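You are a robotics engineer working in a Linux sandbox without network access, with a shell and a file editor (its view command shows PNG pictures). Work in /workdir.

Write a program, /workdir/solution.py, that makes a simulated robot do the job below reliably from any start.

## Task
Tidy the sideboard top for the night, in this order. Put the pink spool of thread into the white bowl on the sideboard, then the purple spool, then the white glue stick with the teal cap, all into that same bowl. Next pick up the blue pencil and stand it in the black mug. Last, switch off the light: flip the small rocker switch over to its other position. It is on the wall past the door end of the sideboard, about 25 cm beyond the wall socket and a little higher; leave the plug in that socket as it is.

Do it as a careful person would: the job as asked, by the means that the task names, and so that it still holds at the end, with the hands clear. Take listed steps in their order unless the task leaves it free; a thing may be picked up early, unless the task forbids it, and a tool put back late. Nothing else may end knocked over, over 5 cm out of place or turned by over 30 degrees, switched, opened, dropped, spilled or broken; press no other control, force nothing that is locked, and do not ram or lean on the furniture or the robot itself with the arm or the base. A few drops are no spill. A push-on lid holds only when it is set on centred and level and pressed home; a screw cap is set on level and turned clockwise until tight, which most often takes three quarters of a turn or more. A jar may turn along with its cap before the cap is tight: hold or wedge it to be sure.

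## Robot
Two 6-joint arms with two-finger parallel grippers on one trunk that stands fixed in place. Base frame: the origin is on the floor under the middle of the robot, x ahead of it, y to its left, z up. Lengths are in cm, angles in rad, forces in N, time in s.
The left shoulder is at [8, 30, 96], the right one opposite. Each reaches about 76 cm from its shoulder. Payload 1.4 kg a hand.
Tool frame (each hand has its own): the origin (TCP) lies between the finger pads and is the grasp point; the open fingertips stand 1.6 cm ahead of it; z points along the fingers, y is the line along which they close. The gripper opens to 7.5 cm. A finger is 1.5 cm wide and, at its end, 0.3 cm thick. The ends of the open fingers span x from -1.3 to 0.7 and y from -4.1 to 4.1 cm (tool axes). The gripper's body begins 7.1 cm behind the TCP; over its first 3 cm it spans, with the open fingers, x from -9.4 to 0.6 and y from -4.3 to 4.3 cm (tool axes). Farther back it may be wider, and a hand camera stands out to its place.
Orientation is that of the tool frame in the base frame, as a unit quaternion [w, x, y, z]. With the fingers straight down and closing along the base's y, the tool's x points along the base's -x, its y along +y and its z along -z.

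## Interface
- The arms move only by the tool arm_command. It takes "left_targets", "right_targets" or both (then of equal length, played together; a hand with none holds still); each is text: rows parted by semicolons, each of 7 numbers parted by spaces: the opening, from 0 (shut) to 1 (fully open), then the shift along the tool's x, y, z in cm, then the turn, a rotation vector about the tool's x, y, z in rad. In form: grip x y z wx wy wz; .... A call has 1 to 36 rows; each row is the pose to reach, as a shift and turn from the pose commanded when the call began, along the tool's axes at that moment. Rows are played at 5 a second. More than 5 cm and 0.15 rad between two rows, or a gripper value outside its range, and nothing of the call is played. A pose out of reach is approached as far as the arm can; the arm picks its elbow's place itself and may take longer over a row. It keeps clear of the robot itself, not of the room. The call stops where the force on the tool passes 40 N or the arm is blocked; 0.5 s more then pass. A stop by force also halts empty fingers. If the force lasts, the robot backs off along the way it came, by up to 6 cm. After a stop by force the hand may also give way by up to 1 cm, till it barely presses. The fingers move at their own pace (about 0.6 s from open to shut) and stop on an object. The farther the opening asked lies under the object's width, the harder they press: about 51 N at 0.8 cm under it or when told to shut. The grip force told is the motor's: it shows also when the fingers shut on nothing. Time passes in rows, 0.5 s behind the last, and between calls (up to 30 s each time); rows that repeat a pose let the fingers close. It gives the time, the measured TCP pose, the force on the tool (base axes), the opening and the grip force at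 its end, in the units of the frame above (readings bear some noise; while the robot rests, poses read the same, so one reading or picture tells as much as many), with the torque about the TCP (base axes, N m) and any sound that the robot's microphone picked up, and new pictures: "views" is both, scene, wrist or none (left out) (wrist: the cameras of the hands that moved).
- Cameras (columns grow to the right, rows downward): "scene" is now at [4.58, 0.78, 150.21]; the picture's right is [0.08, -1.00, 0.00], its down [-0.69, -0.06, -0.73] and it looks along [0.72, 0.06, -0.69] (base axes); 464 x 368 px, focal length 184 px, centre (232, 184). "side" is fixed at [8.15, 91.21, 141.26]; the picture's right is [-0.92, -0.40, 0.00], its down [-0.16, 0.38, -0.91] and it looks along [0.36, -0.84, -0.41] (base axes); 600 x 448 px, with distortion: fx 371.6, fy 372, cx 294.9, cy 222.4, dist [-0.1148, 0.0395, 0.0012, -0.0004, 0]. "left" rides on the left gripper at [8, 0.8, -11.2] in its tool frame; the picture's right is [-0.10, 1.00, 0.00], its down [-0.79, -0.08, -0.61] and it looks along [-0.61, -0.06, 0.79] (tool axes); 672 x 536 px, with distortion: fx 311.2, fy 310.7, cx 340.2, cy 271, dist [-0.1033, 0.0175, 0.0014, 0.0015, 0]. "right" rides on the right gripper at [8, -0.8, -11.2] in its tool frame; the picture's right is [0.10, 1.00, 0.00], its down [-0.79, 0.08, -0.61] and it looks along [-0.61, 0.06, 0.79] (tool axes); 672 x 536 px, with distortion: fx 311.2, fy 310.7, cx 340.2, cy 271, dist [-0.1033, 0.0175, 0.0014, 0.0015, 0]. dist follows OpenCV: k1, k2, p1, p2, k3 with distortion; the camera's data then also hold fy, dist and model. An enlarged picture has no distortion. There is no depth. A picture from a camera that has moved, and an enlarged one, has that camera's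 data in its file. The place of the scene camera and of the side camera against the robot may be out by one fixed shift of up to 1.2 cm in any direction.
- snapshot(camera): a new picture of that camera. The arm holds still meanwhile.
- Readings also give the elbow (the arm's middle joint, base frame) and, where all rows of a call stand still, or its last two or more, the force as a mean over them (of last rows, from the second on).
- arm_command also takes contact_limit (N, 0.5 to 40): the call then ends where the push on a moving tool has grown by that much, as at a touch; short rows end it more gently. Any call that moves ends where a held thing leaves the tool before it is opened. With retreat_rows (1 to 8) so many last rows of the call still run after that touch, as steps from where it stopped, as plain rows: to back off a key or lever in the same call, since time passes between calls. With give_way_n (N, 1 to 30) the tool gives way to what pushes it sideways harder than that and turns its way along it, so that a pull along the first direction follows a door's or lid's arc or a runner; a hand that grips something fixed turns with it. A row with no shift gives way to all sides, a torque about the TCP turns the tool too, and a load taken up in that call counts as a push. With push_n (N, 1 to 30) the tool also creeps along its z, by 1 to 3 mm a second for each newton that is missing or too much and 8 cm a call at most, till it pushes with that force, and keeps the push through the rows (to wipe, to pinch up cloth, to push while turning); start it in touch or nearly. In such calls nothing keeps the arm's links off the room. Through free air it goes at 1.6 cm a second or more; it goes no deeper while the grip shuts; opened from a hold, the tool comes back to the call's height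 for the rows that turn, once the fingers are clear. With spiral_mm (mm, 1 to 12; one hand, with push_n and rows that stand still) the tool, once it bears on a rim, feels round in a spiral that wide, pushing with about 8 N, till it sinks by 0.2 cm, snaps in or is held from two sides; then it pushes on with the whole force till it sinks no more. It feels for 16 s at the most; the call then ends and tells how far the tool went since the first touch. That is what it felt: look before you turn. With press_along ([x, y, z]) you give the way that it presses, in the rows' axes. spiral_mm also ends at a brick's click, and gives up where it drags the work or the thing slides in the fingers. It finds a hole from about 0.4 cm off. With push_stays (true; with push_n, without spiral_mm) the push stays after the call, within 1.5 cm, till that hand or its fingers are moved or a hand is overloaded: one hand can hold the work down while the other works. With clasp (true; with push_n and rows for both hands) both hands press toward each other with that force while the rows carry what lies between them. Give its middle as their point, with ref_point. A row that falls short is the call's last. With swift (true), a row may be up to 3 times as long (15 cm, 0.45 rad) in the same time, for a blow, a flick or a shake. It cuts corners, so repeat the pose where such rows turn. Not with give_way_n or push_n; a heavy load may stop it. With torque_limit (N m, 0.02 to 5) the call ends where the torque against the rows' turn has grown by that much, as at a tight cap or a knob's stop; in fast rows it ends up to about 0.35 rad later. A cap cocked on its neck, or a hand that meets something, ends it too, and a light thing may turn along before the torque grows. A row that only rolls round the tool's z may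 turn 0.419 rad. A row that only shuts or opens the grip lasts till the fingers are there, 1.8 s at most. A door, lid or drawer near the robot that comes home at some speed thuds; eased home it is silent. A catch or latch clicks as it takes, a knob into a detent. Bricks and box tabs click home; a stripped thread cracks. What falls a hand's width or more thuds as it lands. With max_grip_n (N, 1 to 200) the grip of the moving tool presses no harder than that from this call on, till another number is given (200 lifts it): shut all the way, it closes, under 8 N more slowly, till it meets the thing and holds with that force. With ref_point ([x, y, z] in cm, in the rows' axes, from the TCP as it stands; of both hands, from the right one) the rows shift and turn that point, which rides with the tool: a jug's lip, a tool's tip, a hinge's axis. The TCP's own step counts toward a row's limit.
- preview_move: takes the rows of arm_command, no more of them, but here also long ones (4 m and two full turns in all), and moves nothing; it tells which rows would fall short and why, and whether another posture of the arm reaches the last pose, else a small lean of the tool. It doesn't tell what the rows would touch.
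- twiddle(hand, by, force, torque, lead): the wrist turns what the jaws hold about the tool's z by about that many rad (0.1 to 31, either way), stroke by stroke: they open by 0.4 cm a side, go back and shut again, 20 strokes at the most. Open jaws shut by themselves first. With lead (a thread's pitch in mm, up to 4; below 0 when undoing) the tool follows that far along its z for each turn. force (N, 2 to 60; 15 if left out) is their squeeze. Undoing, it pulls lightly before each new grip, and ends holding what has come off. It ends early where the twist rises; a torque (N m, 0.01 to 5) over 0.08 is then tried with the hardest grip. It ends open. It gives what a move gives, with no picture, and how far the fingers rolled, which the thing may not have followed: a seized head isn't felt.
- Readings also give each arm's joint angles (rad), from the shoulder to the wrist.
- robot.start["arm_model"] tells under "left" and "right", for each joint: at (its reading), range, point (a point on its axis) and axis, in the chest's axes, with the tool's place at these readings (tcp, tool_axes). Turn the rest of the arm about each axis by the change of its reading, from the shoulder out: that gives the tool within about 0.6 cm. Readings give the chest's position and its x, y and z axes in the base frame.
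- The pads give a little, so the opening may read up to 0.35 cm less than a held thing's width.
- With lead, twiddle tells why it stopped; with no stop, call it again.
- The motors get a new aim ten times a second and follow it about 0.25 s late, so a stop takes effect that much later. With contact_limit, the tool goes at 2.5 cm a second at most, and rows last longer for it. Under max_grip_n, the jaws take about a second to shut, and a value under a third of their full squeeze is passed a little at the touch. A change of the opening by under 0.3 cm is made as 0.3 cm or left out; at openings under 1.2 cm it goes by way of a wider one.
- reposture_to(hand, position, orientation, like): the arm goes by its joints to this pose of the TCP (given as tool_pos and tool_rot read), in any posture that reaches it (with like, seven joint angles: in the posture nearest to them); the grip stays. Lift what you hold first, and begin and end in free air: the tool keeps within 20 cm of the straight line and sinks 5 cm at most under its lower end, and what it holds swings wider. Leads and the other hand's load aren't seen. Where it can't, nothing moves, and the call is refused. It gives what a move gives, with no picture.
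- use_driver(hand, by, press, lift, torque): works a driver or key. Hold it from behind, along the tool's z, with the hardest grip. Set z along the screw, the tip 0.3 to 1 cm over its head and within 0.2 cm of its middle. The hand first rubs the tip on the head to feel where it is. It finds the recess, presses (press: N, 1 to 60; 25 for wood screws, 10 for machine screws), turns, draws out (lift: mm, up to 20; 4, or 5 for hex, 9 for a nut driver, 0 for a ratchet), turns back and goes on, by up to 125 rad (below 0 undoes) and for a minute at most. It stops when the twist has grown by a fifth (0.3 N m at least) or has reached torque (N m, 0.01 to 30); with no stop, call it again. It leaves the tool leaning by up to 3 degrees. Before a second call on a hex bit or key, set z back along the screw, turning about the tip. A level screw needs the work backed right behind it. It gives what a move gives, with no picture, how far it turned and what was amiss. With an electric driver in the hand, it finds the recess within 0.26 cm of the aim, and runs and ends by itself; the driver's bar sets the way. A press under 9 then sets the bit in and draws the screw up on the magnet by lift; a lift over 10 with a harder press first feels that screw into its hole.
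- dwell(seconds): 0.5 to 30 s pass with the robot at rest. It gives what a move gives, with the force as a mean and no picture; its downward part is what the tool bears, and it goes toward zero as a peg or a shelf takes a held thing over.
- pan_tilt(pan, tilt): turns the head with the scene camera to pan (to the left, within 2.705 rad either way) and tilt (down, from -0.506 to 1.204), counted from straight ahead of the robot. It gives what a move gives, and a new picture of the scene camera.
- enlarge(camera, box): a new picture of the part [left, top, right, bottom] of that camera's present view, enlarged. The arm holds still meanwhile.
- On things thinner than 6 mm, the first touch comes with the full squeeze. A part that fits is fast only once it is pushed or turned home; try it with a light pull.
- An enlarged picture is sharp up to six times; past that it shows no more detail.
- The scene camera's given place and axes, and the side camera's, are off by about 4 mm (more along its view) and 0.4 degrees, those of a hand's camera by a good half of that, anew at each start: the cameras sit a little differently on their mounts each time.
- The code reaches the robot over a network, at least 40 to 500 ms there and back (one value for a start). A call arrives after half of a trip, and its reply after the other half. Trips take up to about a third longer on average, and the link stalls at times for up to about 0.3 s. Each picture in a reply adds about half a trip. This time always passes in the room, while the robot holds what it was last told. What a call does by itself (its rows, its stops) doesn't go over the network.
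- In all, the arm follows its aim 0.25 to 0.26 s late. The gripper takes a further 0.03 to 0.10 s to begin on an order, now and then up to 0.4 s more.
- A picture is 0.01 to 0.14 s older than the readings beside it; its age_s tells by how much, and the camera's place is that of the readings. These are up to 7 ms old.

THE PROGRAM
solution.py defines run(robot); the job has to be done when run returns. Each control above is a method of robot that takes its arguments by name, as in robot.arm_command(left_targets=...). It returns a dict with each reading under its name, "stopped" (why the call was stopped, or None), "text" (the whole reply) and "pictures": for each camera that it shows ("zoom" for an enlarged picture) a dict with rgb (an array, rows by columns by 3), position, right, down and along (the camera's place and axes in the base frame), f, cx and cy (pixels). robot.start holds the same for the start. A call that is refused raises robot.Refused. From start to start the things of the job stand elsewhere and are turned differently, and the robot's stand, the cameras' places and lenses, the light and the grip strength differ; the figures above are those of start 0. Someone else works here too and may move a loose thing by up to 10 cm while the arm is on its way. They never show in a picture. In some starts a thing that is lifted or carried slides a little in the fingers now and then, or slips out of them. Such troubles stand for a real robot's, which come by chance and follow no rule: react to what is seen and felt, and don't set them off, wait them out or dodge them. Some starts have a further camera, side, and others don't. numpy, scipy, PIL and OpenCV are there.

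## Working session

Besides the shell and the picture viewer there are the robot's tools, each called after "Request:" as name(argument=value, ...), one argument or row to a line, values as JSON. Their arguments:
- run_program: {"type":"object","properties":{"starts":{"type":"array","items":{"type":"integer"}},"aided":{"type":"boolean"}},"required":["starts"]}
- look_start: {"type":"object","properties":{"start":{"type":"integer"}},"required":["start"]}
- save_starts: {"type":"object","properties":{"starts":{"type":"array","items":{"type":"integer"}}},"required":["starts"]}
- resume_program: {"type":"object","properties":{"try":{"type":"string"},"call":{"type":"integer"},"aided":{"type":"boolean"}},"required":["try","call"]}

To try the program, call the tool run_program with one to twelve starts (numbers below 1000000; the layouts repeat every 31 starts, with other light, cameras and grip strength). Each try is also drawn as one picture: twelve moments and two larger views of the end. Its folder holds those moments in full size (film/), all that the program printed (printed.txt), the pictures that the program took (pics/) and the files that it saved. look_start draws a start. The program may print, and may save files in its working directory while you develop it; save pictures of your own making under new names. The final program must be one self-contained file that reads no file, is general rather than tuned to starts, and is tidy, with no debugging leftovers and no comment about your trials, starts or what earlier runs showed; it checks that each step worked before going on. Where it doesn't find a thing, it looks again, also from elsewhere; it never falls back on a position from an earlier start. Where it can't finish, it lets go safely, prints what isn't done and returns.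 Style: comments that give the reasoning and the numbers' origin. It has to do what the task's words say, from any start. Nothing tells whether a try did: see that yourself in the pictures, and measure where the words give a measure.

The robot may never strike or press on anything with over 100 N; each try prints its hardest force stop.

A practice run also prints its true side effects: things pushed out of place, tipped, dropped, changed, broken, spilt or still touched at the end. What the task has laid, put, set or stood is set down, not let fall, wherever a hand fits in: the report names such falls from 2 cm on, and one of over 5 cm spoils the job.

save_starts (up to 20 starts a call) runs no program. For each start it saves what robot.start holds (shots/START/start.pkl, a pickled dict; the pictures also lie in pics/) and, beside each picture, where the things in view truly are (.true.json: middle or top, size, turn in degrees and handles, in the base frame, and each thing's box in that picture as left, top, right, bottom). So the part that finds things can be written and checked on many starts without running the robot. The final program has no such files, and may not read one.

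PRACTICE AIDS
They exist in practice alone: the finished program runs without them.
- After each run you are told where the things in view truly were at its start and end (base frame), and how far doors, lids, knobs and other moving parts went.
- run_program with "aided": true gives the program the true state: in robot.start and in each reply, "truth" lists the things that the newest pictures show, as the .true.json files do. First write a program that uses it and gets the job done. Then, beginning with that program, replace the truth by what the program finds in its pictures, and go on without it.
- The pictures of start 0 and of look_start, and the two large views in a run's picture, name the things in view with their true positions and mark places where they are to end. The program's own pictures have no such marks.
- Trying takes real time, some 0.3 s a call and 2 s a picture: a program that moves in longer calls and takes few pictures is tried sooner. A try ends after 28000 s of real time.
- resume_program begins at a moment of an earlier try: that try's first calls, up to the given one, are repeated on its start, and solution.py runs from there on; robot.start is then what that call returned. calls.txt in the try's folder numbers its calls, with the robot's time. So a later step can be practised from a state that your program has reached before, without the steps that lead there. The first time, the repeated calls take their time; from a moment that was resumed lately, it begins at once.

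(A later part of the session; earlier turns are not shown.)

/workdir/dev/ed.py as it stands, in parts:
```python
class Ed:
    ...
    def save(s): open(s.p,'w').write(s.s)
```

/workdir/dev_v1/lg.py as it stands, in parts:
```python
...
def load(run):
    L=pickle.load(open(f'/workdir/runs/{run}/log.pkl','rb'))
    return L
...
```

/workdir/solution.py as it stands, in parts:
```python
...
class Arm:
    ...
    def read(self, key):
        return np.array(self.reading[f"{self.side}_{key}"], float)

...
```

```bash
cd /workdir && cat dev/replay.py | head -60; cat dev/build.py
```

```text
"""replay(run): re-executes the run's own solution on its log; returns the state at every picture"""
import copy, os, types, sys
from lg import *
class End(BaseException): pass
def replay(run, upto=10**9):
    cache=f'/workdir/runs/{run}/states.pkl'
    L=[l for l in load(run) if l[0]!='preview_move']
    if os.path.exists(cache): return L,pickle.load(open(cache,'rb'))
    src=open(f'/workdir/runs/{run}/solution.py').read().split("\nexec(open(")[0]
    m=types.ModuleType('old');sys.modules['old']=m;exec(src,m.__dict__)
    def dec(r):
        r=dict(r)
        if r.get('pictures'): r['pictures']={c:pic(r,c) for c in r['pictures']}
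        return r
    S={'n':0};states={}
    def snap():
        j=S.get('job')
        if not j: return
        tt=lambda t:(t.centre.copy(),t.axis.copy(),t.score)
        states[S['n']]=dict(things={k:tt(t) for k,t in j.world.things.items()},iron=j.world.iron,room=j.world.room,wall=j.world.wall and tt(j.world.wall),
          arms={k:dict(bias=a.bias,doubt=a.doubt,offset=a.offset,opening=a.opening,located=a.located,parked=a.parked,held=a.held and (a.held[0],tt(a.held[1])),reading={q:v for q,v in a.reading.items() if q not in('pictures','truth')}) for k,a in j.arms.items()})
    class Fake:
        class Refused(Exception): pass
        start=dec(L[0][2])
        def __getattr__(s,name):
            def f(**k):
                if S['n'] not in states: snap()
                S['n']+=1
                if S['n']>=len(L) or L[S['n']][0]!=name: print('diverged at',S['n']);raise End
                return dec(L[S['n']][2])
            return f
    oi=m.Job.__init__
    def init(s,r): oi(s,r);S['job']=s
    m.Job.__init__=init
    ol=m.Arm.look
    def look(a,*x,**k): v=ol(a,*x,**k);snap();return v
    m.Arm.look=look
    m.print=lambda *a:None
    try: m.run(Fake())
    except End: pass
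    pickle.dump(states,open(cache,'wb'))
    return L,states
def restore(L,states,n):
    """world, arms and view (of call n's picture) in the present code"""
    import sol
    st=states[n];T=lambda t:sol.Thing(*t)
    w=sol.World(L[0][2]['pictures']['scene']['position']);w.things={k:T(t) for k,t in st['things'].items()};w.iron=st['iron'];w.room=st['room'];w.wall=st['wall'] and T(st['wall'])
    arms={}
    for k,d in st['arms'].items():
        a=sol.Arm(Rb(L[0][2]),k);a.__dict__.update(d);a.held=d['held'] and (d['held'][0],T(d['held'][1]));arms[k]=a
    cam=L[n][1].get('camera','scene');view=None
    if L[n][2].get('pictures'):
        p=pic(L[n][2]);view=arms[cam].own_view(p) if cam in arms else sol.View(p)
    return w,arms,view
if __name__=='__main__':
    for r in sys.argv[1:]: replay(r)
import sys
s=open('/workdir/dev/p1_sight.py').read()+open('/workdir/dev/p2_job.py').read()
open('/workdir/dev/sol.py','w').write(s)
if len(sys.argv)>1: s+="\nexec(open('/workdir/dev/%s.py').read())\n"%sys.argv[1]
open('/workdir/solution.py','w').write(s)
```

```bash
cd /workdir && cp solution.py /tmp/prev_solution.py && python3 dev/build.py && cmp solution.py /tmp/prev_solution.py && echo same; wc solution.py; grep -n -i "truth\|shim\|open(\|imwrite\|start [0-9]" solution.py | head; python3 -c "import ast;ast.parse(open('solution.py').read());print('ok')"; ls
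```

```text
same
 1728 11271 89297 solution.py
ok
dev
dev_v1
layouts.png
left.png
m.png
mont.py
ov.sh
pics
right.png
runs
shots
solution.py
start0
tab.py
tr.sh
```

Request:
run_program(
  starts=[83,84,85,86,87,88,89,90,91,92],
  aided=false,
)

```text
start 83: the program ran to its end; ended at 298 s after 199 calls; force stops 0; side effects: none; picture: runs/023_start83/film.png
truly, at the start (base frame, cm): thread spool middle [38.0, -3.7, 82.1], turned -60.0 degrees; finished blue flower bowl middle [44.0, 10.0, 83.0], turned 90.0 degrees; thread spool middle [43.4, -4.9, 82.1], turned 50.0 degrees; glue stick middle [34.0, 3.2, 84.8], turned -103.0 degrees; pencil middle [33.3, 27.3, 80.4], turned 107.0 degrees; mug middle [49.2, 34.2, 84.7], turned 104.0 degrees; light switch rocker middle [68.4, -35.0, 119.3], turned to 7.0 degrees (shut -7.0, open 7.0); iron heat dial middle [58.8, 9.5, 88.5], turned to 0.0 degrees (shut 0.0, open 270.0); silicone iron rest middle [58.8, 11.0, 80.3], turned -90.0 degrees; iron middle [58.8, 11.0, 88.2], turned -90.0 degrees; iron cord middle [60.8, -12.7, 73.8]; gift card middle [37.8, 62.0, 80.2], its own corners [[34.5, 68.6, 80.0], [33.6, 55.9, 80.0], [41.1, 55.4, 80.0], [42.0, 68.1, 80.0]], 100% lying open; ink pad middle [57.8, 59.0, 80.8], turned -90.0 degrees; top sideboard drawer middle [42.2, 57.0, 63.0], slid to 0.0 (shut 0.0, open 30.8); iron plug middle [68.8, -11.0, 104.0], turned -90.0 degrees
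truly, at the end (base frame, cm): thread spool middle [42.4, 11.2, 82.6], turned -56.0 degrees; finished blue flower bowl middle [44.0, 10.0, 83.0], turned 90.0 degrees; thread spool middle [46.6, 11.4, 82.6], turned 75.0 degrees; glue stick middle [44.6, 8.1, 85.3], turned -109.0 degrees; pencil middle [50.8, 34.0, 87.9], turned 64.0 degrees; mug middle [49.2, 34.2, 84.7], turned 104.0 degrees; light switch rocker middle [68.4, -35.0, 119.3], turned to -7.0 degrees (shut -7.0, open 7.0); gift card middle [37.8, 62.0, 80.2], its own corners [[34.5, 68.6, 80.0], [33.6, 55.9, 80.0], [41.1, 55.4, 80.0], [42.0, 68.1, 80.0]], 100% lying open; stained plywood gift tag middle [37.8, 79.0, 80.1], turned -81.0 degrees; ink pad middle [57.8, 59.0, 80.8], turned -90.0 degrees; iron plug middle [68.8, -11.0, 104.0], turned -90.0 degrees
truly, parts that move: light switch rocker turns from -7 (shut) to 7 (open) degrees: 7 at the start, -7 to 7 on the way, -7 at the end; iron heat dial turns from 0 (shut) to 270 (open) degrees: 0 at the start, 0 to 0 on the way, 0 at the end; top sideboard drawer slides from 0 (shut) to 308 (open) mm: 0 at the start, 0 to 0 on the way, 0 at the end; right sideboard door turns from 0 (shut) to 108 (open) degrees: 0 at the start, 0 to 0 on the way, 0 at the end
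Setback with the pencil: the pencil slipped out of the fingers
All done.

start 84: the program ran to its end; ended at 271 s after 180 calls; force stops 0; side effects: none; picture: runs/023_start84/film.png
truly, at the start (base frame, cm): thread spool middle [45.1, -5.1, 82.1], turned -179.0 degrees; finished blue flower bowl middle [44.0, 10.0, 83.0], turned 90.0 degrees; thread spool middle [39.2, -5.0, 82.1], turned -152.0 degrees; glue stick middle [33.9, -0.7, 84.8], turned 129.0 degrees; pencil middle [36.9, 26.7, 80.4], turned -107.0 degrees; mug middle [55.0, 36.3, 84.7], turned -8.0 degrees; light switch rocker middle [68.4, -35.0, 119.3], turned to 7.0 degrees (shut -7.0, open 7.0); iron heat dial middle [58.8, 9.5, 88.5], turned to 0.0 degrees (shut 0.0, open 270.0); silicone iron rest middle [58.8, 11.0, 80.3], turned -90.0 degrees; iron middle [58.8, 11.0, 88.2], turned -90.0 degrees; iron cord middle [60.8, -12.7, 73.8]; gift card middle [37.8, 62.0, 80.2], its own corners [[34.5, 68.6, 80.0], [33.6, 55.9, 80.0], [41.1, 55.4, 80.0], [42.0, 68.1, 80.0]], 100% lying open; ink pad middle [57.8, 59.0, 80.8], turned -90.0 degrees; iron plug middle [68.8, -11.0, 104.0], turned -90.0 degrees; top sideboard drawer middle [42.2, 57.0, 63.0], slid to 0.0 (shut 0.0, open 30.8)
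truly, at the end (base frame, cm): thread spool middle [41.9, 9.0, 82.6], turned 177.0 degrees; finished blue flower bowl middle [44.0, 10.0, 83.0], turned 90.0 degrees; thread spool middle [45.9, 8.9, 82.6], turned 117.0 degrees; glue stick middle [44.5, 12.0, 85.3], turned 172.0 degrees; pencil middle [52.1, 37.9, 87.8], turned -50.0 degrees; mug middle [55.0, 36.3, 84.7], turned -8.0 degrees; light switch rocker middle [68.4, -35.0, 119.3], turned to -7.0 degrees (shut -7.0, open 7.0); stained plywood gift tag middle [37.8, 79.0, 80.1], turned -81.0 degrees; ink pad middle [57.8, 59.0, 80.8], turned -90.0 degrees; iron plug middle [68.8, -11.0, 104.0], turned -90.0 degrees
truly, parts that move: light switch rocker turns from -7 (shut) to 7 (open) degrees: 7 at the start, -7 to 7 on the way, -7 at the end; iron heat dial turns from 0 (shut) to 270 (open) degrees: 0 at the start, 0 to 0 on the way, 0 at the end; top sideboard drawer slides from 0 (shut) to 308 (open) mm: 0 at the start, 0 to 0 on the way, 0 at the end; right sideboard door turns from 0 (shut) to 108 (open) degrees: 0 at the start, 0 to 0 on the way, 0 at the end
All done.

start 85: the program ran to its end; ended at 292 s after 185 calls; force stops 0; side effects: none; picture: runs/023_start85/film.png
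truly, at the start (base frame, cm): thread spool middle [49.8, -10.2, 82.1], turned 112.0 degrees; finished blue flower bowl middle [49.0, 5.0, 83.0], turned 90.0 degrees; thread spool middle [37.5, -15.8, 82.1], turned -24.0 degrees; glue stick middle [37.8, -9.6, 84.8], turned 79.0 degrees; pencil middle [37.4, 11.1, 80.4], turned 71.0 degrees; mug middle [42.6, 29.9, 84.7], turned 59.0 degrees; light switch rocker middle [73.4, -40.0, 119.3], turned to 7.0 degrees (shut -7.0, open 7.0); gift card middle [42.8, 57.0, 80.2], its own corners [[39.5, 63.6, 80.0], [38.6, 50.9, 80.0], [46.1, 50.4, 80.0], [47.0, 63.1, 80.0]], 100% lying open; iron cord middle [65.8, -17.7, 73.8]; top sideboard drawer middle [47.2, 52.0, 63.0], slid to 0.0 (shut 0.0, open 30.8); iron plug middle [73.8, -16.0, 104.0], turned -90.0 degrees; ink pad middle [62.8, 54.0, 80.8], turned -90.0 degrees; silicone iron rest middle [63.8, 6.0, 80.3], turned -90.0 degrees; iron heat dial middle [63.8, 4.5, 88.5], turned to 0.0 degrees (shut 0.0, open 270.0); iron middle [63.8, 6.0, 88.2], turned -90.0 degrees
truly, at the end (base frame, cm): thread spool middle [47.1, 4.1, 82.6], turned 121.0 degrees; finished blue flower bowl middle [49.0, 5.0, 83.0], turned 90.0 degrees; thread spool middle [49.0, 7.4, 82.6], turned -3.0 degrees; glue stick middle [51.7, 3.2, 85.3], turned 100.0 degrees; pencil middle [41.3, 30.3, 87.7], turned -66.0 degrees; mug middle [42.6, 29.9, 84.7], turned 59.0 degrees; light switch rocker middle [73.4, -40.0, 119.3], turned to -7.0 degrees (shut -7.0, open 7.0); gift card middle [42.8, 57.0, 80.2], its own corners [[39.5, 63.6, 80.0], [38.6, 50.9, 80.0], [46.1, 50.4, 80.0], [47.0, 63.1, 80.0]], 100% lying open; stained plywood gift tag middle [42.8, 74.0, 80.1], turned -81.0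 degrees; ink pad middle [62.8, 54.0, 80.8], turned -90.0 degrees; iron plug middle [73.8, -16.0, 104.0], turned -90.0 degrees
truly, parts that move: light switch rocker turns from -7 (shut) to 7 (open) degrees: 7 at the start, -7 to 7 on the way, -7 at the end; top sideboard drawer slides from 0 (shut) to 308 (open) mm: 0 at the start, 0 to 0 on the way, 0 at the end; iron heat dial turns from 0 (shut) to 270 (open) degrees: 0 at the start, 0 to 0 on the way, 0 at the end; right sideboard door turns from 0 (shut) to 108 (open) degrees: 0 at the start, 0 to 0 on the way, 0 at the end
All done.

start 86: the program ran to its end; ended at 270 s after 177 calls; force stops 0; side effects: none; picture: runs/023_start86/film.png
truly, at the start (base frame, cm): thread spool middle [52.7, 0.8, 82.1], turned 3.0 degrees; finished blue flower bowl middle [54.0, 15.0, 83.0], turned 90.0 degrees; thread spool middle [39.5, 0.7, 82.1], turned -14.0 degrees; glue stick middle [47.0, -5.5, 84.8], turned -132.0 degrees; pencil middle [43.0, 37.5, 80.4], turned -140.0 degrees; mug middle [59.7, 37.8, 84.7], turned -28.0 degrees; light switch rocker middle [78.4, -30.0, 119.3], turned to 7.0 degrees (shut -7.0, open 7.0); iron heat dial middle [68.8, 14.5, 88.5], turned to 0.0 degrees (shut 0.0, open 270.0); iron middle [68.8, 16.0, 88.2], turned -90.0 degrees; silicone iron rest middle [68.8, 16.0, 80.3], turned -90.0 degrees; gift card middle [47.8, 67.0, 80.2], its own corners [[44.5, 73.6, 80.0], [43.6, 60.9, 80.0], [51.1, 60.4, 80.0], [52.0, 73.1, 80.0]], 100% lying open; iron cord middle [70.8, -7.7, 73.8]; top sideboard drawer middle [52.2, 62.0, 63.0], slid to 0.0 (shut 0.0, open 30.8); ink pad middle [67.8, 64.0, 80.8], turned -90.0 degrees
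truly, at the end (base frame, cm): thread spool middle [52.0, 15.2, 82.6], turned 47.0 degrees; finished blue flower bowl middle [54.0, 15.0, 83.0], turned 90.0 degrees; thread spool middle [55.1, 17.2, 82.6], turned 70.0 degrees; glue stick middle [56.1, 13.1, 85.3], turned -109.0 degrees; pencil middle [57.3, 40.3, 87.8], turned -78.0 degrees; mug middle [59.7, 37.8, 84.7], turned -28.0 degrees; light switch rocker middle [78.4, -30.0, 119.3], turned to -7.0 degrees (shut -7.0, open 7.0); gift card middle [47.8, 67.0, 80.2], its own corners [[44.5, 73.6, 80.0], [43.6, 60.9, 80.0], [51.1, 60.4, 80.0], [52.0, 73.1, 80.0]], 100% lying open
truly, parts that move: light switch rocker turns from -7 (shut) to 7 (open) degrees: 7 at the start, -7 to 7 on the way, -7 at the end; iron heat dial turns from 0 (shut) to 270 (open) degrees: 0 at the start, 0 to 0 on the way, 0 at the end; top sideboard drawer slides from 0 (shut) to 308 (open) mm: 0 at the start, 0 to 0 on the way, 0 at the end; right sideboard door turns from 0 (shut) to 108 (open) degrees: 0 at the start, 0 to 0 on the way, 0 at the end
All done.

start 87: the program ran to its end; ended at 312 s after 181 calls; force stops 0; side effects: none; picture: runs/023_start87/film.png
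truly, at the start (base frame, cm): thread spool middle [49.4, -4.9, 82.1], turned 143.0 degrees; finished blue flower bowl middle [49.7, 16.9, 83.0], turned 91.0 degrees; thread spool middle [55.7, -1.8, 82.1], turned 74.0 degrees; glue stick middle [34.1, -2.1, 84.8], turned 95.0 degrees; pencil middle [36.2, 34.0, 80.4], turned 85.0 degrees; mug middle [52.5, 44.9, 84.7], turned 159.0 degrees; light switch rocker middle [73.4, -30.0, 119.3], turned to 7.0 degrees (shut -7.0, open 7.0); iron heat dial middle [63.8, 14.5, 88.5], turned to 0.0 degrees (shut 0.0, open 270.0); iron middle [63.8, 16.0, 88.2], turned -90.0 degrees; silicone iron rest middle [63.8, 16.0, 80.3], turned -90.0 degrees; iron cord middle [65.8, -7.7, 73.8]; ink pad middle [62.8, 64.0, 80.8], turned -90.0 degrees; top sideboard drawer middle [47.2, 62.0, 63.0], slid to 0.0 (shut 0.0, open 30.8); iron plug middle [73.8, -6.0, 104.0], turned -90.0 degrees
truly, at the end (base frame, cm): thread spool middle [47.8, 16.7, 82.6], turned -164.0 degrees; finished blue flower bowl middle [49.7, 16.9, 83.0], turned 91.0 degrees; thread spool middle [51.0, 19.4, 82.6], turned 119.0 degrees; glue stick middle [51.2, 14.9, 85.3], turned 129.0 degrees; pencil middle [53.7, 47.0, 88.7], turned 100.0 degrees; mug middle [52.5, 44.9, 84.7], turned 159.0 degrees; light switch rocker middle [73.4, -30.0, 119.3], turned to -7.0 degrees (shut -7.0, open 7.0); ink pad middle [62.8, 64.0, 80.8], turned -90.0 degrees
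truly, parts that move: light switch rocker turns from -7 (shut) to 7 (open) degrees: 7 at the start, -7 to 7 on the way, -7 at the end; iron heat dial turns from 0 (shut) to 270 (open) degrees: 0 at the start, 0 to 0 on the way, 0 at the end; top sideboard drawer slides from 0 (shut) to 308 (open) mm: 0 at the start, 0 to 0 on the way, 0 at the end; right sideboard door turns from 0 (shut) to 108 (open) degrees: 0 at the start, 0 to 0 on the way, 0 at the end
All done.

start 88: the program ran to its end; ended at 319 s after 184 calls; force stops 0; side effects: none; picture: runs/023_start88/film.png
truly, at the start (base frame, cm): thread spool middle [52.6, -1.7, 82.1], turned -161.0 degrees; finished blue flower bowl middle [49.0, 10.0, 83.0], turned 90.0 degrees; thread spool middle [54.5, -10.2, 82.1], turned 124.0 degrees; glue stick middle [41.5, -0.5, 84.8], turned -165.0 degrees; pencil middle [38.8, 18.1, 80.4], turned 100.0 degrees; mug middle [49.4, 30.7, 84.7], turned -90.0 degrees; light switch rocker middle [73.4, -35.0, 119.3], turned to 7.0 degrees (shut -7.0, open 7.0); iron heat dial middle [63.8, 9.5, 88.5], turned to 0.0 degrees (shut 0.0, open 270.0); silicone iron rest middle [63.8, 11.0, 80.3], turned -90.0 degrees; iron middle [63.8, 11.0, 88.2], turned -90.0 degrees; gift card middle [42.8, 62.0, 80.2], its own corners [[39.5, 68.6, 80.0], [38.6, 55.9, 80.0], [46.1, 55.4, 80.0], [47.0, 68.1, 80.0]], 100% lying open; iron cord middle [65.8, -12.7, 73.8]; ink pad middle [62.8, 59.0, 80.8], turned -90.0 degrees; top sideboard drawer middle [47.2, 57.0, 63.0], slid to 0.0 (shut 0.0, open 30.8); iron plug middle [73.8, -11.0, 104.0], turned -90.0 degrees
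truly, at the end (base frame, cm): thread spool middle [49.0, 12.4, 82.6], turned -141.0 degrees; finished blue flower bowl middle [49.0, 10.0, 83.0], turned 90.0 degrees; thread spool middle [51.6, 9.0, 82.6], turned 88.0 degrees; glue stick middle [48.1, 7.9, 85.3], turned -151.0 degrees; pencil middle [49.4, 35.4, 88.8], turned 104.0 degrees; mug middle [49.4, 30.7, 84.7], turned -89.0 degrees; light switch rocker middle [73.4, -35.0, 119.3], turned to -7.0 degrees (shut -7.0, open 7.0); ink pad middle [62.8, 59.0, 80.8], turned -90.0 degrees
truly, parts that move: light switch rocker turns from -7 (shut) to 7 (open) degrees: 7 at the start, -7 to 7 on the way, -7 at the end; iron heat dial turns from 0 (shut) to 270 (open) degrees: 0 at the start, 0 to 0 on the way, 0 at the end; top sideboard drawer slides from 0 (shut) to 308 (open) mm: 0 at the start, 0 to 0 on the way, 0 at the end; right sideboard door turns from 0 (shut) to 108 (open) degrees: 0 at the start, 0 to 0 on the way, 0 at the end
All done.

start 89: the program ran to its end; ended at 316 s after 199 calls; force stops 0; side effects: none; picture: runs/023_start89/film.png
truly, at the start (base frame, cm): thread spool middle [53.8, -8.1, 82.1], turned 96.0 degrees; finished blue flower bowl middle [48.3, 10.4, 83.0], turned 178.0 degrees; thread spool middle [40.1, -6.7, 82.1], turned -91.0 degrees; glue stick middle [44.4, -1.5, 84.8], turned 55.0 degrees; pencil middle [34.9, 28.6, 80.4], turned -93.0 degrees; mug middle [52.6, 35.1, 84.7], turned 36.0 degrees; light switch rocker middle [73.4, -35.0, 119.3], turned to 7.0 degrees (shut -7.0, open 7.0); iron heat dial middle [63.8, 9.5, 88.5], turned to 0.0 degrees (shut 0.0, open 270.0); silicone iron rest middle [63.8, 11.0, 80.3], turned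 -90.0 degrees; iron middle [63.8, 11.0, 88.2], turned -90.0 degrees; gift card middle [42.8, 62.0, 80.2], its own corners [[39.5, 68.6, 80.0], [38.6, 55.9, 80.0], [46.1, 55.4, 80.0], [47.0, 68.1, 80.0]], 100% lying open; iron cord middle [65.8, -12.7, 73.8]; ink pad middle [62.8, 59.0, 80.8], turned -90.0 degrees; top sideboard drawer middle [47.2, 57.0, 63.0], slid to 0.0 (shut 0.0, open 30.8); iron plug middle [73.8, -11.0, 104.0], turned -90.0 degrees
truly, at the end (base frame, cm): thread spool middle [46.1, 9.6, 82.6], turned 98.0 degrees; finished blue flower bowl middle [48.3, 10.4, 83.0], turned 178.0 degrees; thread spool middle [50.7, 9.3, 82.6], turned -126.0 degrees; glue stick middle [49.2, 12.7, 85.3], turned 89.0 degrees; pencil middle [50.5, 35.7, 87.7], turned -63.0 degrees; mug middle [52.6, 35.1, 84.7], turned 36.0 degrees; light switch rocker middle [73.4, -35.0, 119.3], turned to -7.0 degrees (shut -7.0, open 7.0); gift card middle [42.8, 62.0, 80.2], its own corners [[39.5, 68.6, 80.0], [38.6, 55.9, 80.0], [46.1, 55.4, 80.0], [47.0, 68.1, 80.0]], 100% lying open; stained plywood gift tag middle [42.8, 79.0, 80.1], turned -81.0 degrees
truly, parts that move: light switch rocker turns from -7 (shut) to 7 (open) degrees: 7 at the start, -7 to 7 on the way, -7 at the end; iron heat dial turns from 0 (shut) to 270 (open) degrees: 0 at the start, 0 to 0 on the way, 0 at the end; top sideboard drawer slides from 0 (shut) to 308 (open) mm: 0 at the start, 0 to 0 on the way, 0 at the end; right sideboard door turns from 0 (shut) to 108 (open) degrees: 0 at the start, 0 to 0 on the way, 0 at the end
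All done.

start 90: the program ran to its end; ended at 288 s after 188 calls; force stops 0; side effects: none; picture: runs/023_start90/film.png
truly, at the start (base frame, cm): thread spool middle [61.3, -7.3, 82.1], turned 140.0 degrees; finished blue flower bowl middle [54.0, 10.0, 83.0], turned 90.0 degrees; thread spool middle [56.2, -1.4, 82.1], turned -15.0 degrees; glue stick middle [41.7, 0.9, 84.8], turned 115.0 degrees; pencil middle [43.1, 27.4, 80.4], turned 76.0 degrees; mug middle [60.2, 33.3, 84.7], turned 2.0 degrees; light switch rocker middle [78.4, -35.0, 119.3], turned to 7.0 degrees (shut -7.0, open 7.0); gift card middle [47.8, 62.0, 80.2], its own corners [[44.5, 68.6, 80.0], [43.6, 55.9, 80.0], [51.1, 55.4, 80.0], [52.0, 68.1, 80.0]], 100% lying open; iron heat dial middle [68.8, 9.5, 88.5], turned to 0.0 degrees (shut 0.0, open 270.0); silicone iron rest middle [68.8, 11.0, 80.3], turned -90.0 degrees; iron middle [68.8, 11.0, 88.2], turned -90.0 degrees; iron cord middle [70.8, -12.7, 73.8]; top sideboard drawer middle [52.2, 57.0, 63.0], slid to 0.0 (shut 0.0, open 30.8); ink pad middle [67.8, 59.0, 80.8], turned -90.0 degrees
truly, at the end (base frame, cm): thread spool middle [55.5, 12.4, 82.6], turned 170.0 degrees; finished blue flower bowl middle [54.0, 10.0, 83.0], turned 90.0 degrees; thread spool middle [52.6, 9.9, 82.6], turned -106.0 degrees; glue stick middle [56.3, 8.6, 85.3], turned 133.0 degrees; pencil middle [58.0, 36.0, 88.6], turned 112.0 degrees; mug middle [60.2, 33.3, 84.7], turned 2.0 degrees; light switch rocker middle [78.4, -35.0, 119.3], turned to -7.0 degrees (shut -7.0, open 7.0); gift card middle [47.8, 62.0, 80.2], its own corners [[44.5, 68.6, 80.0], [43.6, 55.9, 80.0], [51.1, 55.4, 80.0], [52.0, 68.1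, 80.0]], 100% lying open; stained plywood gift tag middle [47.8, 79.0, 80.1], turned -81.0 degrees
truly, parts that move: light switch rocker turns from -7 (shut) to 7 (open) degrees: 7 at the start, -7 to 7 on the way, -7 at the end; iron heat dial turns from 0 (shut) to 270 (open) degrees: 0 at the start, 0 to 0 on the way, 0 at the end; top sideboard drawer slides from 0 (shut) to 308 (open) mm: 0 at the start, 0 to 0 on the way, 0 at the end; right sideboard door turns from 0 (shut) to 108 (open) degrees: 0 at the start, 0 to 0 on the way, 0 at the end
All done.

start 91: the program ran to its end; ended at 275 s after 184 calls; force stops 0; side effects: none; picture: runs/023_start91/film.png
truly, at the start (base frame, cm): thread spool middle [45.7, 0.6, 82.1], turned 92.0 degrees; finished blue flower bowl middle [52.6, 20.4, 83.0], turned -8.0 degrees; thread spool middle [45.7, 6.8, 82.1], turned 23.0 degrees; glue stick middle [40.4, 7.2, 84.8], turned -125.0 degrees; pencil middle [40.4, 34.7, 80.4], turned 105.0 degrees; mug middle [58.9, 40.1, 84.7], turned 51.0 degrees; light switch rocker middle [78.4, -30.0, 119.3], turned to 7.0 degrees (shut -7.0, open 7.0); iron heat dial middle [68.8, 14.5, 88.5], turned to 0.0 degrees (shut 0.0, open 270.0); iron middle [68.8, 16.0, 88.2], turned -90.0 degrees; silicone iron rest middle [68.8, 16.0, 80.3], turned -90.0 degrees; gift card middle [47.8, 67.0, 80.2], its own corners [[44.5, 73.6, 80.0], [43.6, 60.9, 80.0], [51.1, 60.4, 80.0], [52.0, 73.1, 80.0]], 100% lying open; iron cord middle [70.8, -7.7, 73.8]; top sideboard drawer middle [52.2, 62.0, 63.0], slid to 0.0 (shut 0.0, open 30.8); ink pad middle [67.8, 64.0, 80.8], turned -90.0 degrees
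truly, at the end (base frame, cm): thread spool middle [51.1, 21.5, 82.6], turned 92.0 degrees; finished blue flower bowl middle [52.6, 20.4, 83.0], turned -8.0 degrees; thread spool middle [55.1, 19.0, 82.6], turned 12.0 degrees; glue stick middle [52.6, 18.2, 85.3], turned -125.0 degrees; pencil middle [56.7, 41.3, 88.8], turned 120.0 degrees; mug middle [58.9, 40.1, 84.7], turned 51.0 degrees; light switch rocker middle [78.4, -30.0, 119.3], turned to -7.0 degrees (shut -7.0, open 7.0); gift card middle [47.8, 67.0, 80.2], its own corners [[44.5, 73.6, 80.0], [43.6, 60.9, 80.0], [51.1, 60.4, 80.0], [52.0, 73.1, 80.0]], 100% lying open
truly, parts that move: light switch rocker turns from -7 (shut) to 7 (open) degrees: 7 at the start, -7 to 7 on the way, -7 at the end; iron heat dial turns from 0 (shut) to 270 (open) degrees: 0 at the start, 0 to 0 on the way, 0 at the end; top sideboard drawer slides from 0 (shut) to 308 (open) mm: 0 at the start, 0 to 0 on the way, 0 at the end; right sideboard door turns from 0 (shut) to 108 (open) degrees: 0 at the start, 0 to 0 on the way, 0 at the end
All done.

start 92: the program ran to its end; ended at 319 s after 180 calls; force stops 0; side effects: none; picture: runs/023_start92/film.png
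truly, at the start (base frame, cm): thread spool middle [33.9, -4.2, 82.1], turned -139.0 degrees; finished blue flower bowl middle [44.0, 10.0, 83.0], turned 90.0 degrees; thread spool middle [39.2, -3.4, 82.1], turned 74.0 degrees; glue stick middle [33.2, 3.6, 84.8], turned -78.0 degrees; pencil middle [37.2, 28.8, 80.4], turned 52.0 degrees; mug middle [50.0, 32.8, 84.7], turned -179.0 degrees; light switch rocker middle [68.4, -35.0, 119.3], turned to 7.0 degrees (shut -7.0, open 7.0); iron heat dial middle [58.8, 9.5, 88.5], turned to 0.0 degrees (shut 0.0, open 270.0); silicone iron rest middle [58.8, 11.0, 80.3], turned -90.0 degrees; iron middle [58.8, 11.0, 88.2], turned -90.0 degrees; iron cord middle [60.8, -12.7, 73.8]; gift card middle [37.8, 62.0, 80.2], its own corners [[34.5, 68.6, 80.0], [33.6, 55.9, 80.0], [41.1, 55.4, 80.0], [42.0, 68.1, 80.0]], 100% lying open; ink pad middle [57.8, 59.0, 80.8], turned -90.0 degrees; top sideboard drawer middle [42.2, 57.0, 63.0], slid to 0.0 (shut 0.0, open 30.8); iron plug middle [68.8, -11.0, 104.0], turned -90.0 degrees
truly, at the end (base frame, cm): thread spool middle [41.9, 11.2, 82.6], turned -25.0 degrees; finished blue flower bowl middle [44.0, 10.0, 83.0], turned 90.0 degrees; thread spool middle [43.7, 7.7, 82.6], turned 18.0 degrees; glue stick middle [46.4, 11.0, 85.3], turned -44.0 degrees; pencil middle [50.8, 34.3, 87.8], turned -56.0 degrees; mug middle [50.0, 32.8, 84.7], turned -179.0 degrees; light switch rocker middle [68.4, -35.0, 119.3], turned to -7.0 degrees (shut -7.0, open 7.0); gift card middle [37.8, 62.0, 80.2], its own corners [[34.5, 68.6, 80.0], [33.6, 55.9, 80.0], [41.1, 55.4, 80.0], [42.0, 68.1, 80.0]], 100% lying open; stained plywood gift tag middle [37.8, 79.0, 80.1], turned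 -81.0 degrees; ink pad middle [57.8, 59.0, 80.8], turned -90.0 degrees; iron plug middle [68.8, -11.0, 104.0], turned -90.0 degrees
truly, parts that move: light switch rocker turns from -7 (shut) to 7 (open) degrees: 7 at the start, -7 to 7 on the way, -7 at the end; iron heat dial turns from 0 (shut) to 270 (open) degrees: 0 at the start, 0 to 0 on the way, 0 at the end; top sideboard drawer slides from 0 (shut) to 308 (open) mm: 0 at the start, 0 to 0 on the way, 0 at the end; right sideboard door turns from 0 (shut) to 108 (open) degrees: 0 at the start, 0 to 0 on the way, 0 at the end
All done.
```

View /workdir/runs/023_start83/film.png

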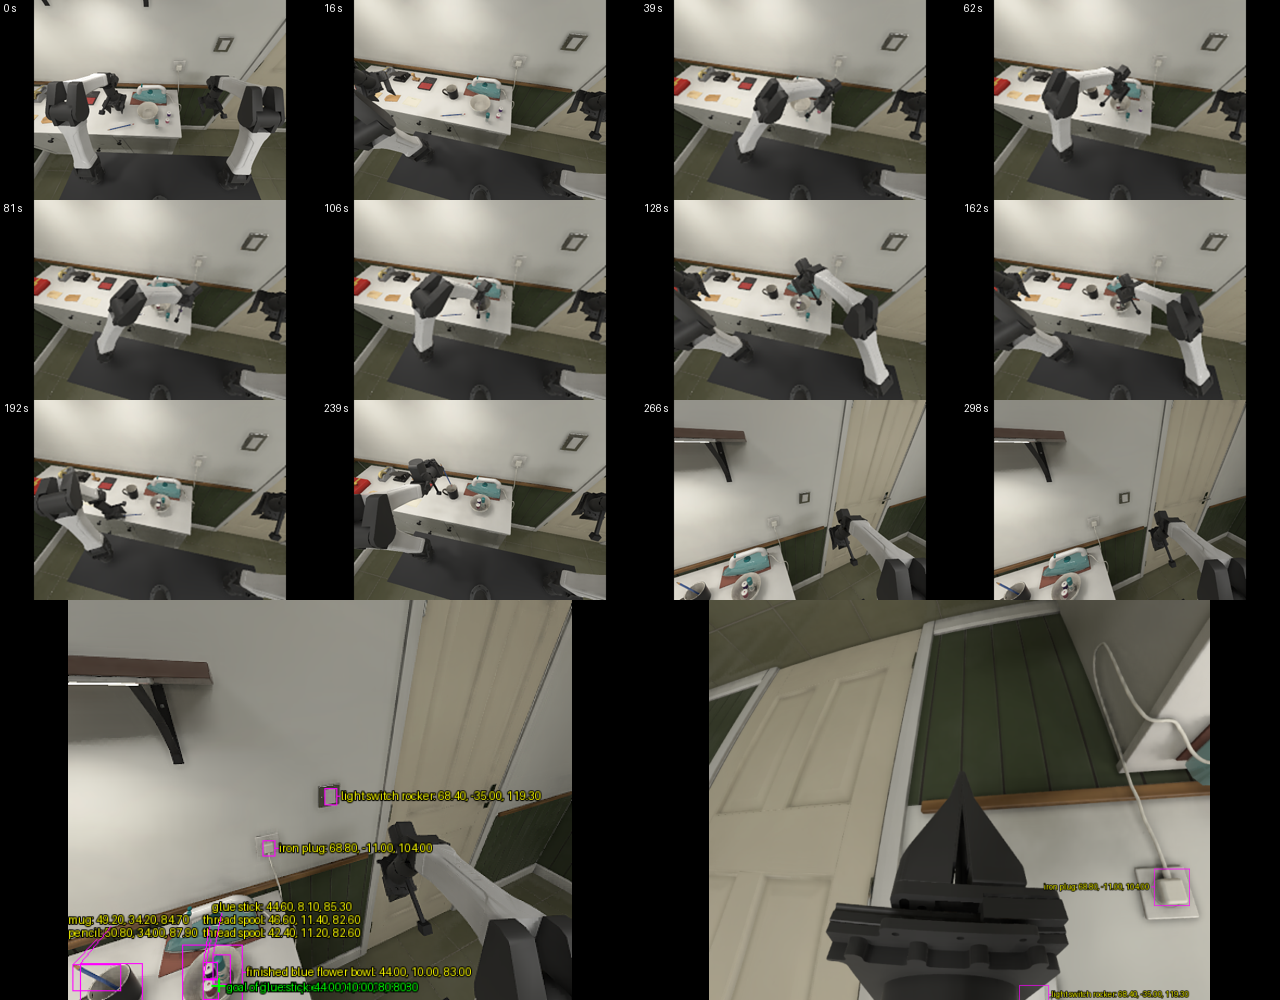

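View /workdir/runs/023_start88/film.png

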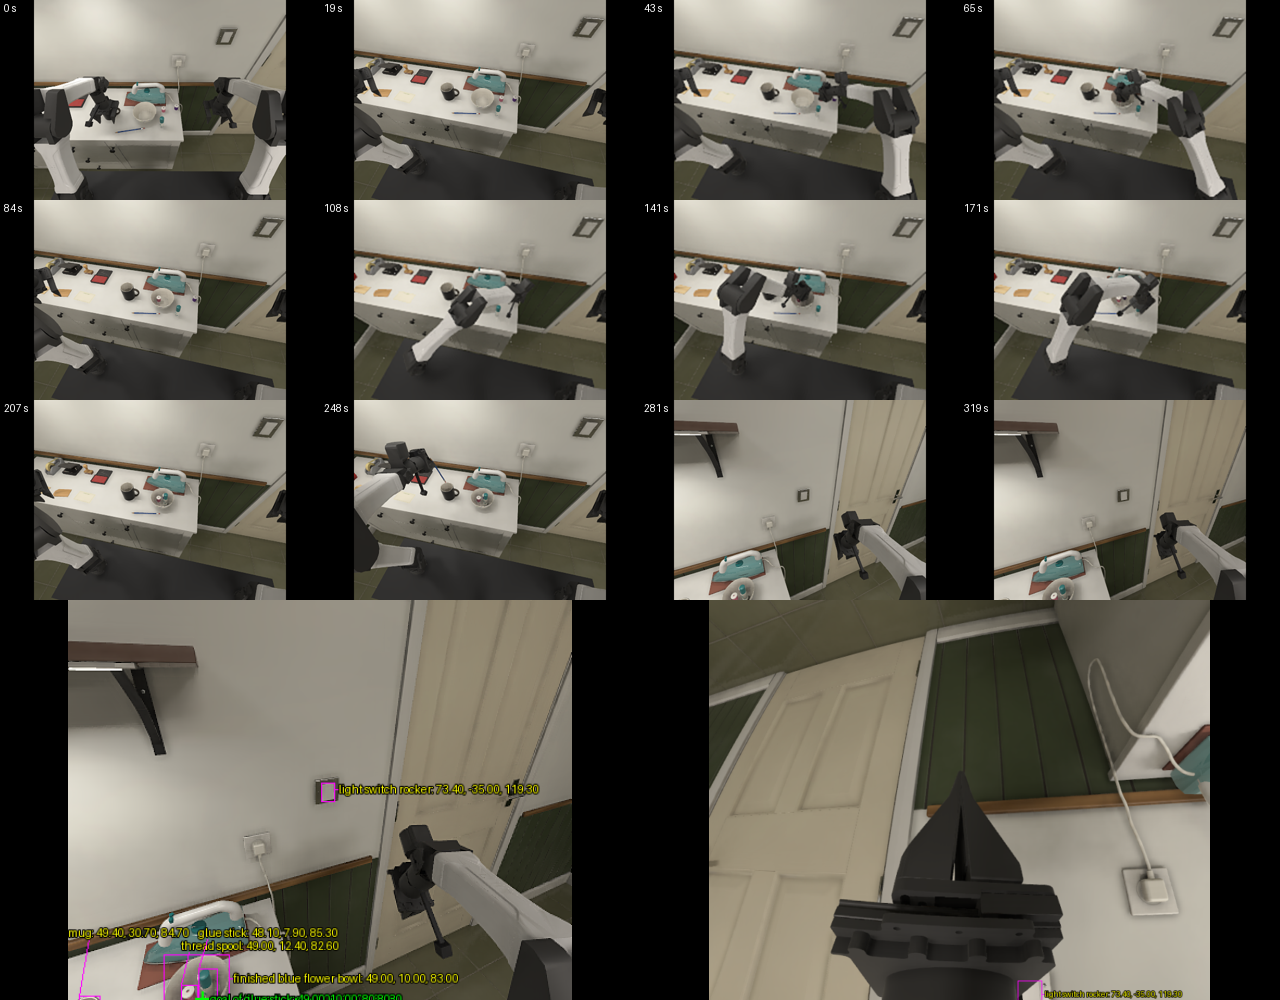

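```bash
cd /workdir && for s in 83 84 85 86 87 88 89 90 91 92; do echo "== $s"; cat runs/023_start$s/printed.txt; grep -i -c "thud" runs/023_start$s/calls.txt; done; ls runs/023_start83; sed -n 1,5p runs/023_start83/calls.txt | cut -c1-250
```

```text
== 83
Setback with the pencil: the pencil slipped out of the fingers
All done.
0
== 84
All done.
0
== 85
All done.
0
== 86
All done.
0
== 87
All done.
0
== 88
All done.
0
== 89
All done.
0
== 90
All done.
0
== 91
All done.
0
== 92
All done.
0
calls.txt
film
film.png
pics
printed.txt
solution.py
1 2.4 s arm_command
2 3.5 s dwell
3 3.6 s snapshot
4 6.7 s arm_command
5 9.1 s arm_command
```

```bash
cd /workdir && ls runs/023_start88/pics | tail -30; python3 - <<'E'
import glob,json,numpy as np
from PIL import Image, ImageDraw
mugs={83:(49.2,34.2),84:(55,36.3),85:(42.6,29.9),86:(59.7,37.8),87:(52.5,44.9),88:(49.4,30.7),89:(52.6,35.1),90:(60.2,33.3),91:(58.9,40.1),92:(50,32.8)}
bowls={83:(44,10),84:(44,10),85:(49,5),86:(54,15),87:(49.7,16.9),88:(49,10),89:(48.3,10.4),90:(54,10),91:(52.6,20.4),92:(44,10)}
W=256
M=Image.new('RGB',(W*5,W*4))
for k,s in enumerate(mugs):
    for r,(tab,z,half) in enumerate(((mugs,88,12),(bowls,83,10))):
        P=np.array([*tab[s],z],float)
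        for f in sorted(glob.glob(f'runs/023_start{s}/pics/*zoom*.json'),reverse=True):
            j=json.load(open(f)); j=j.get('camera',j) if isinstance(j.get('camera',None),dict) else j
            d=P-np.array(j['position']); zc=d@np.array(j['along'])
            if zc<=0: continue
            u=j['cx']+j['f']*(d@np.array(j['right']))/zc; v=j['cy']+j['f']*(d@np.array(j['down']))/zc
            im=Image.open(f[:-5]+'.png'); h=j['f']*half/zc
            if h*.5<u<im.width-h*.5 and h*.5<v<im.height-h*.5:
                c=im.crop((int(u-h),int(v-h),int(u+h),int(v+h))).resize((W,W))
                ImageDraw.Draw(c).text((3,3),f'{s} '+f.split('/')[-1][:-5],fill=(255,0,0))
                M.paste(c,((k%5)*W,((k//5)*2+r)*W)); break
M.save('m.png')
E
```

```text
173_scene.json
173_scene.png
174_zoom.json
174_zoom.png
188_scene.json
188_scene.png
189_zoom.json
189_zoom.png
190_zoom.json
190_zoom.png
191_scene.json
191_scene.png
192_zoom.json
192_zoom.png
193_zoom.json
193_zoom.png
197_right.json
197_right.png
198_zoom.json
198_zoom.png
201_right.json
201_right.png
202_zoom.json
202_zoom.png
215_scene.json
215_scene.png
216_zoom.json
216_zoom.png
217_zoom.json
217_zoom.png
```

View /workdir/m.png

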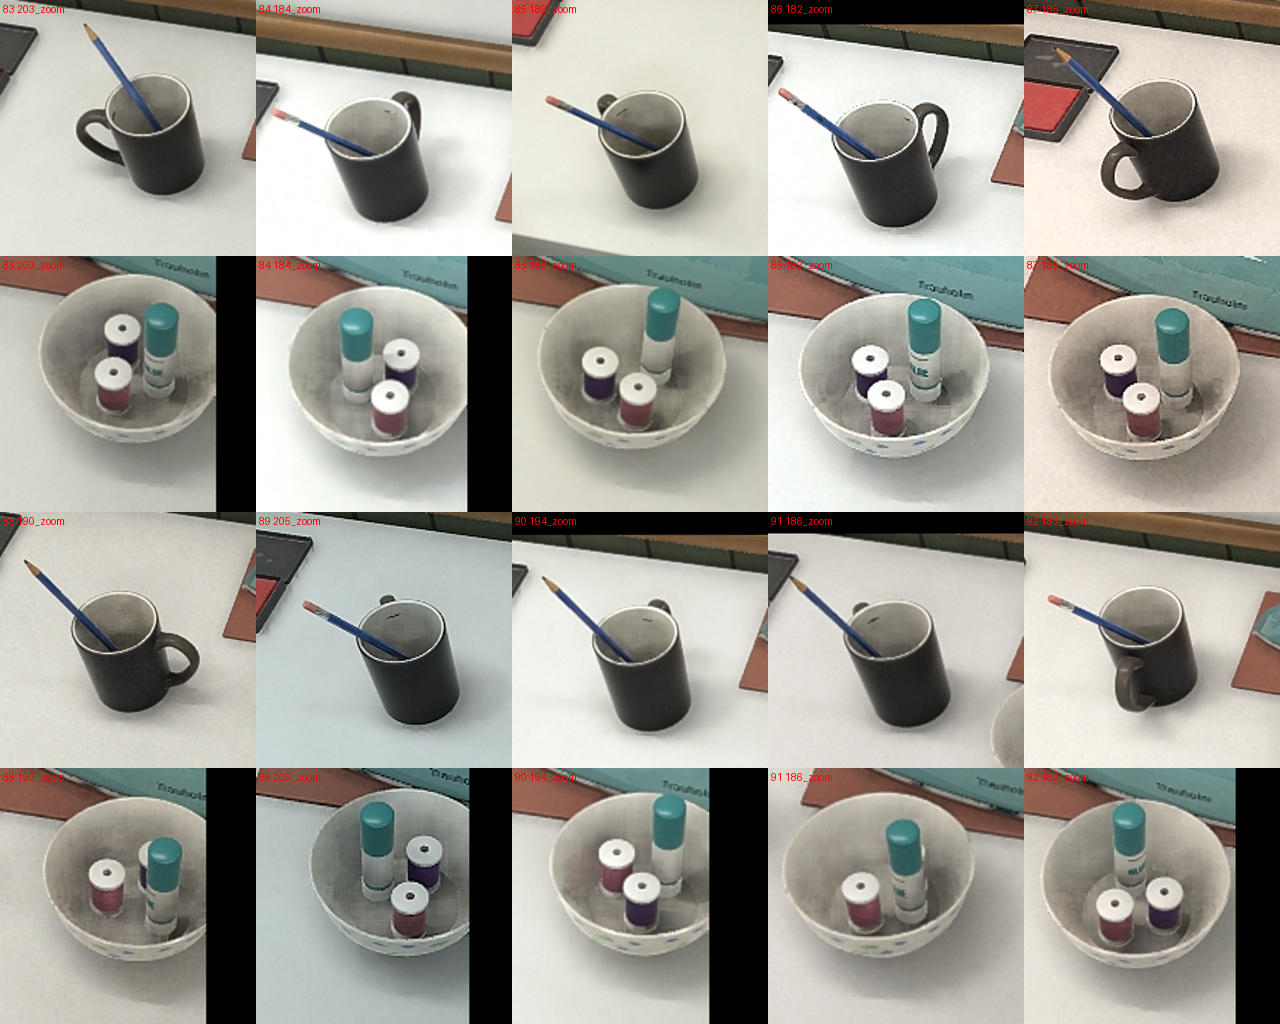

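```bash
cd /workdir && cmp solution.py runs/023_start92/solution.py && echo "identical to the tried file"; grep -n -i -E "trial|earlier run|practice|debug|truth|pickle|\.json|\.png|TODO" solution.py | head; grep -n -E "^(import|from) " solution.py; grep -n "print(" solution.py
```

```text
identical to the tried file
8:from copy import copy
9:from dataclasses import dataclass, replace
10:from itertools import combinations_with_replacement, product
12:import cv2
13:import numpy as np
14:from scipy.spatial.transform import Rotation
1622:                        print(f"Not seen anywhere: {', '.join(missing)}")
1629:                print(f"Setback with the {name}: {setback}")
1700:                    print("Not seen anywhere: light switch")
1708:                print(f"Setback with the switch: {setback}")
1727:        print(f"Stopped: {setback}")
1728:    print("Not done: " + ", ".join(left) if left else "All done.")
```

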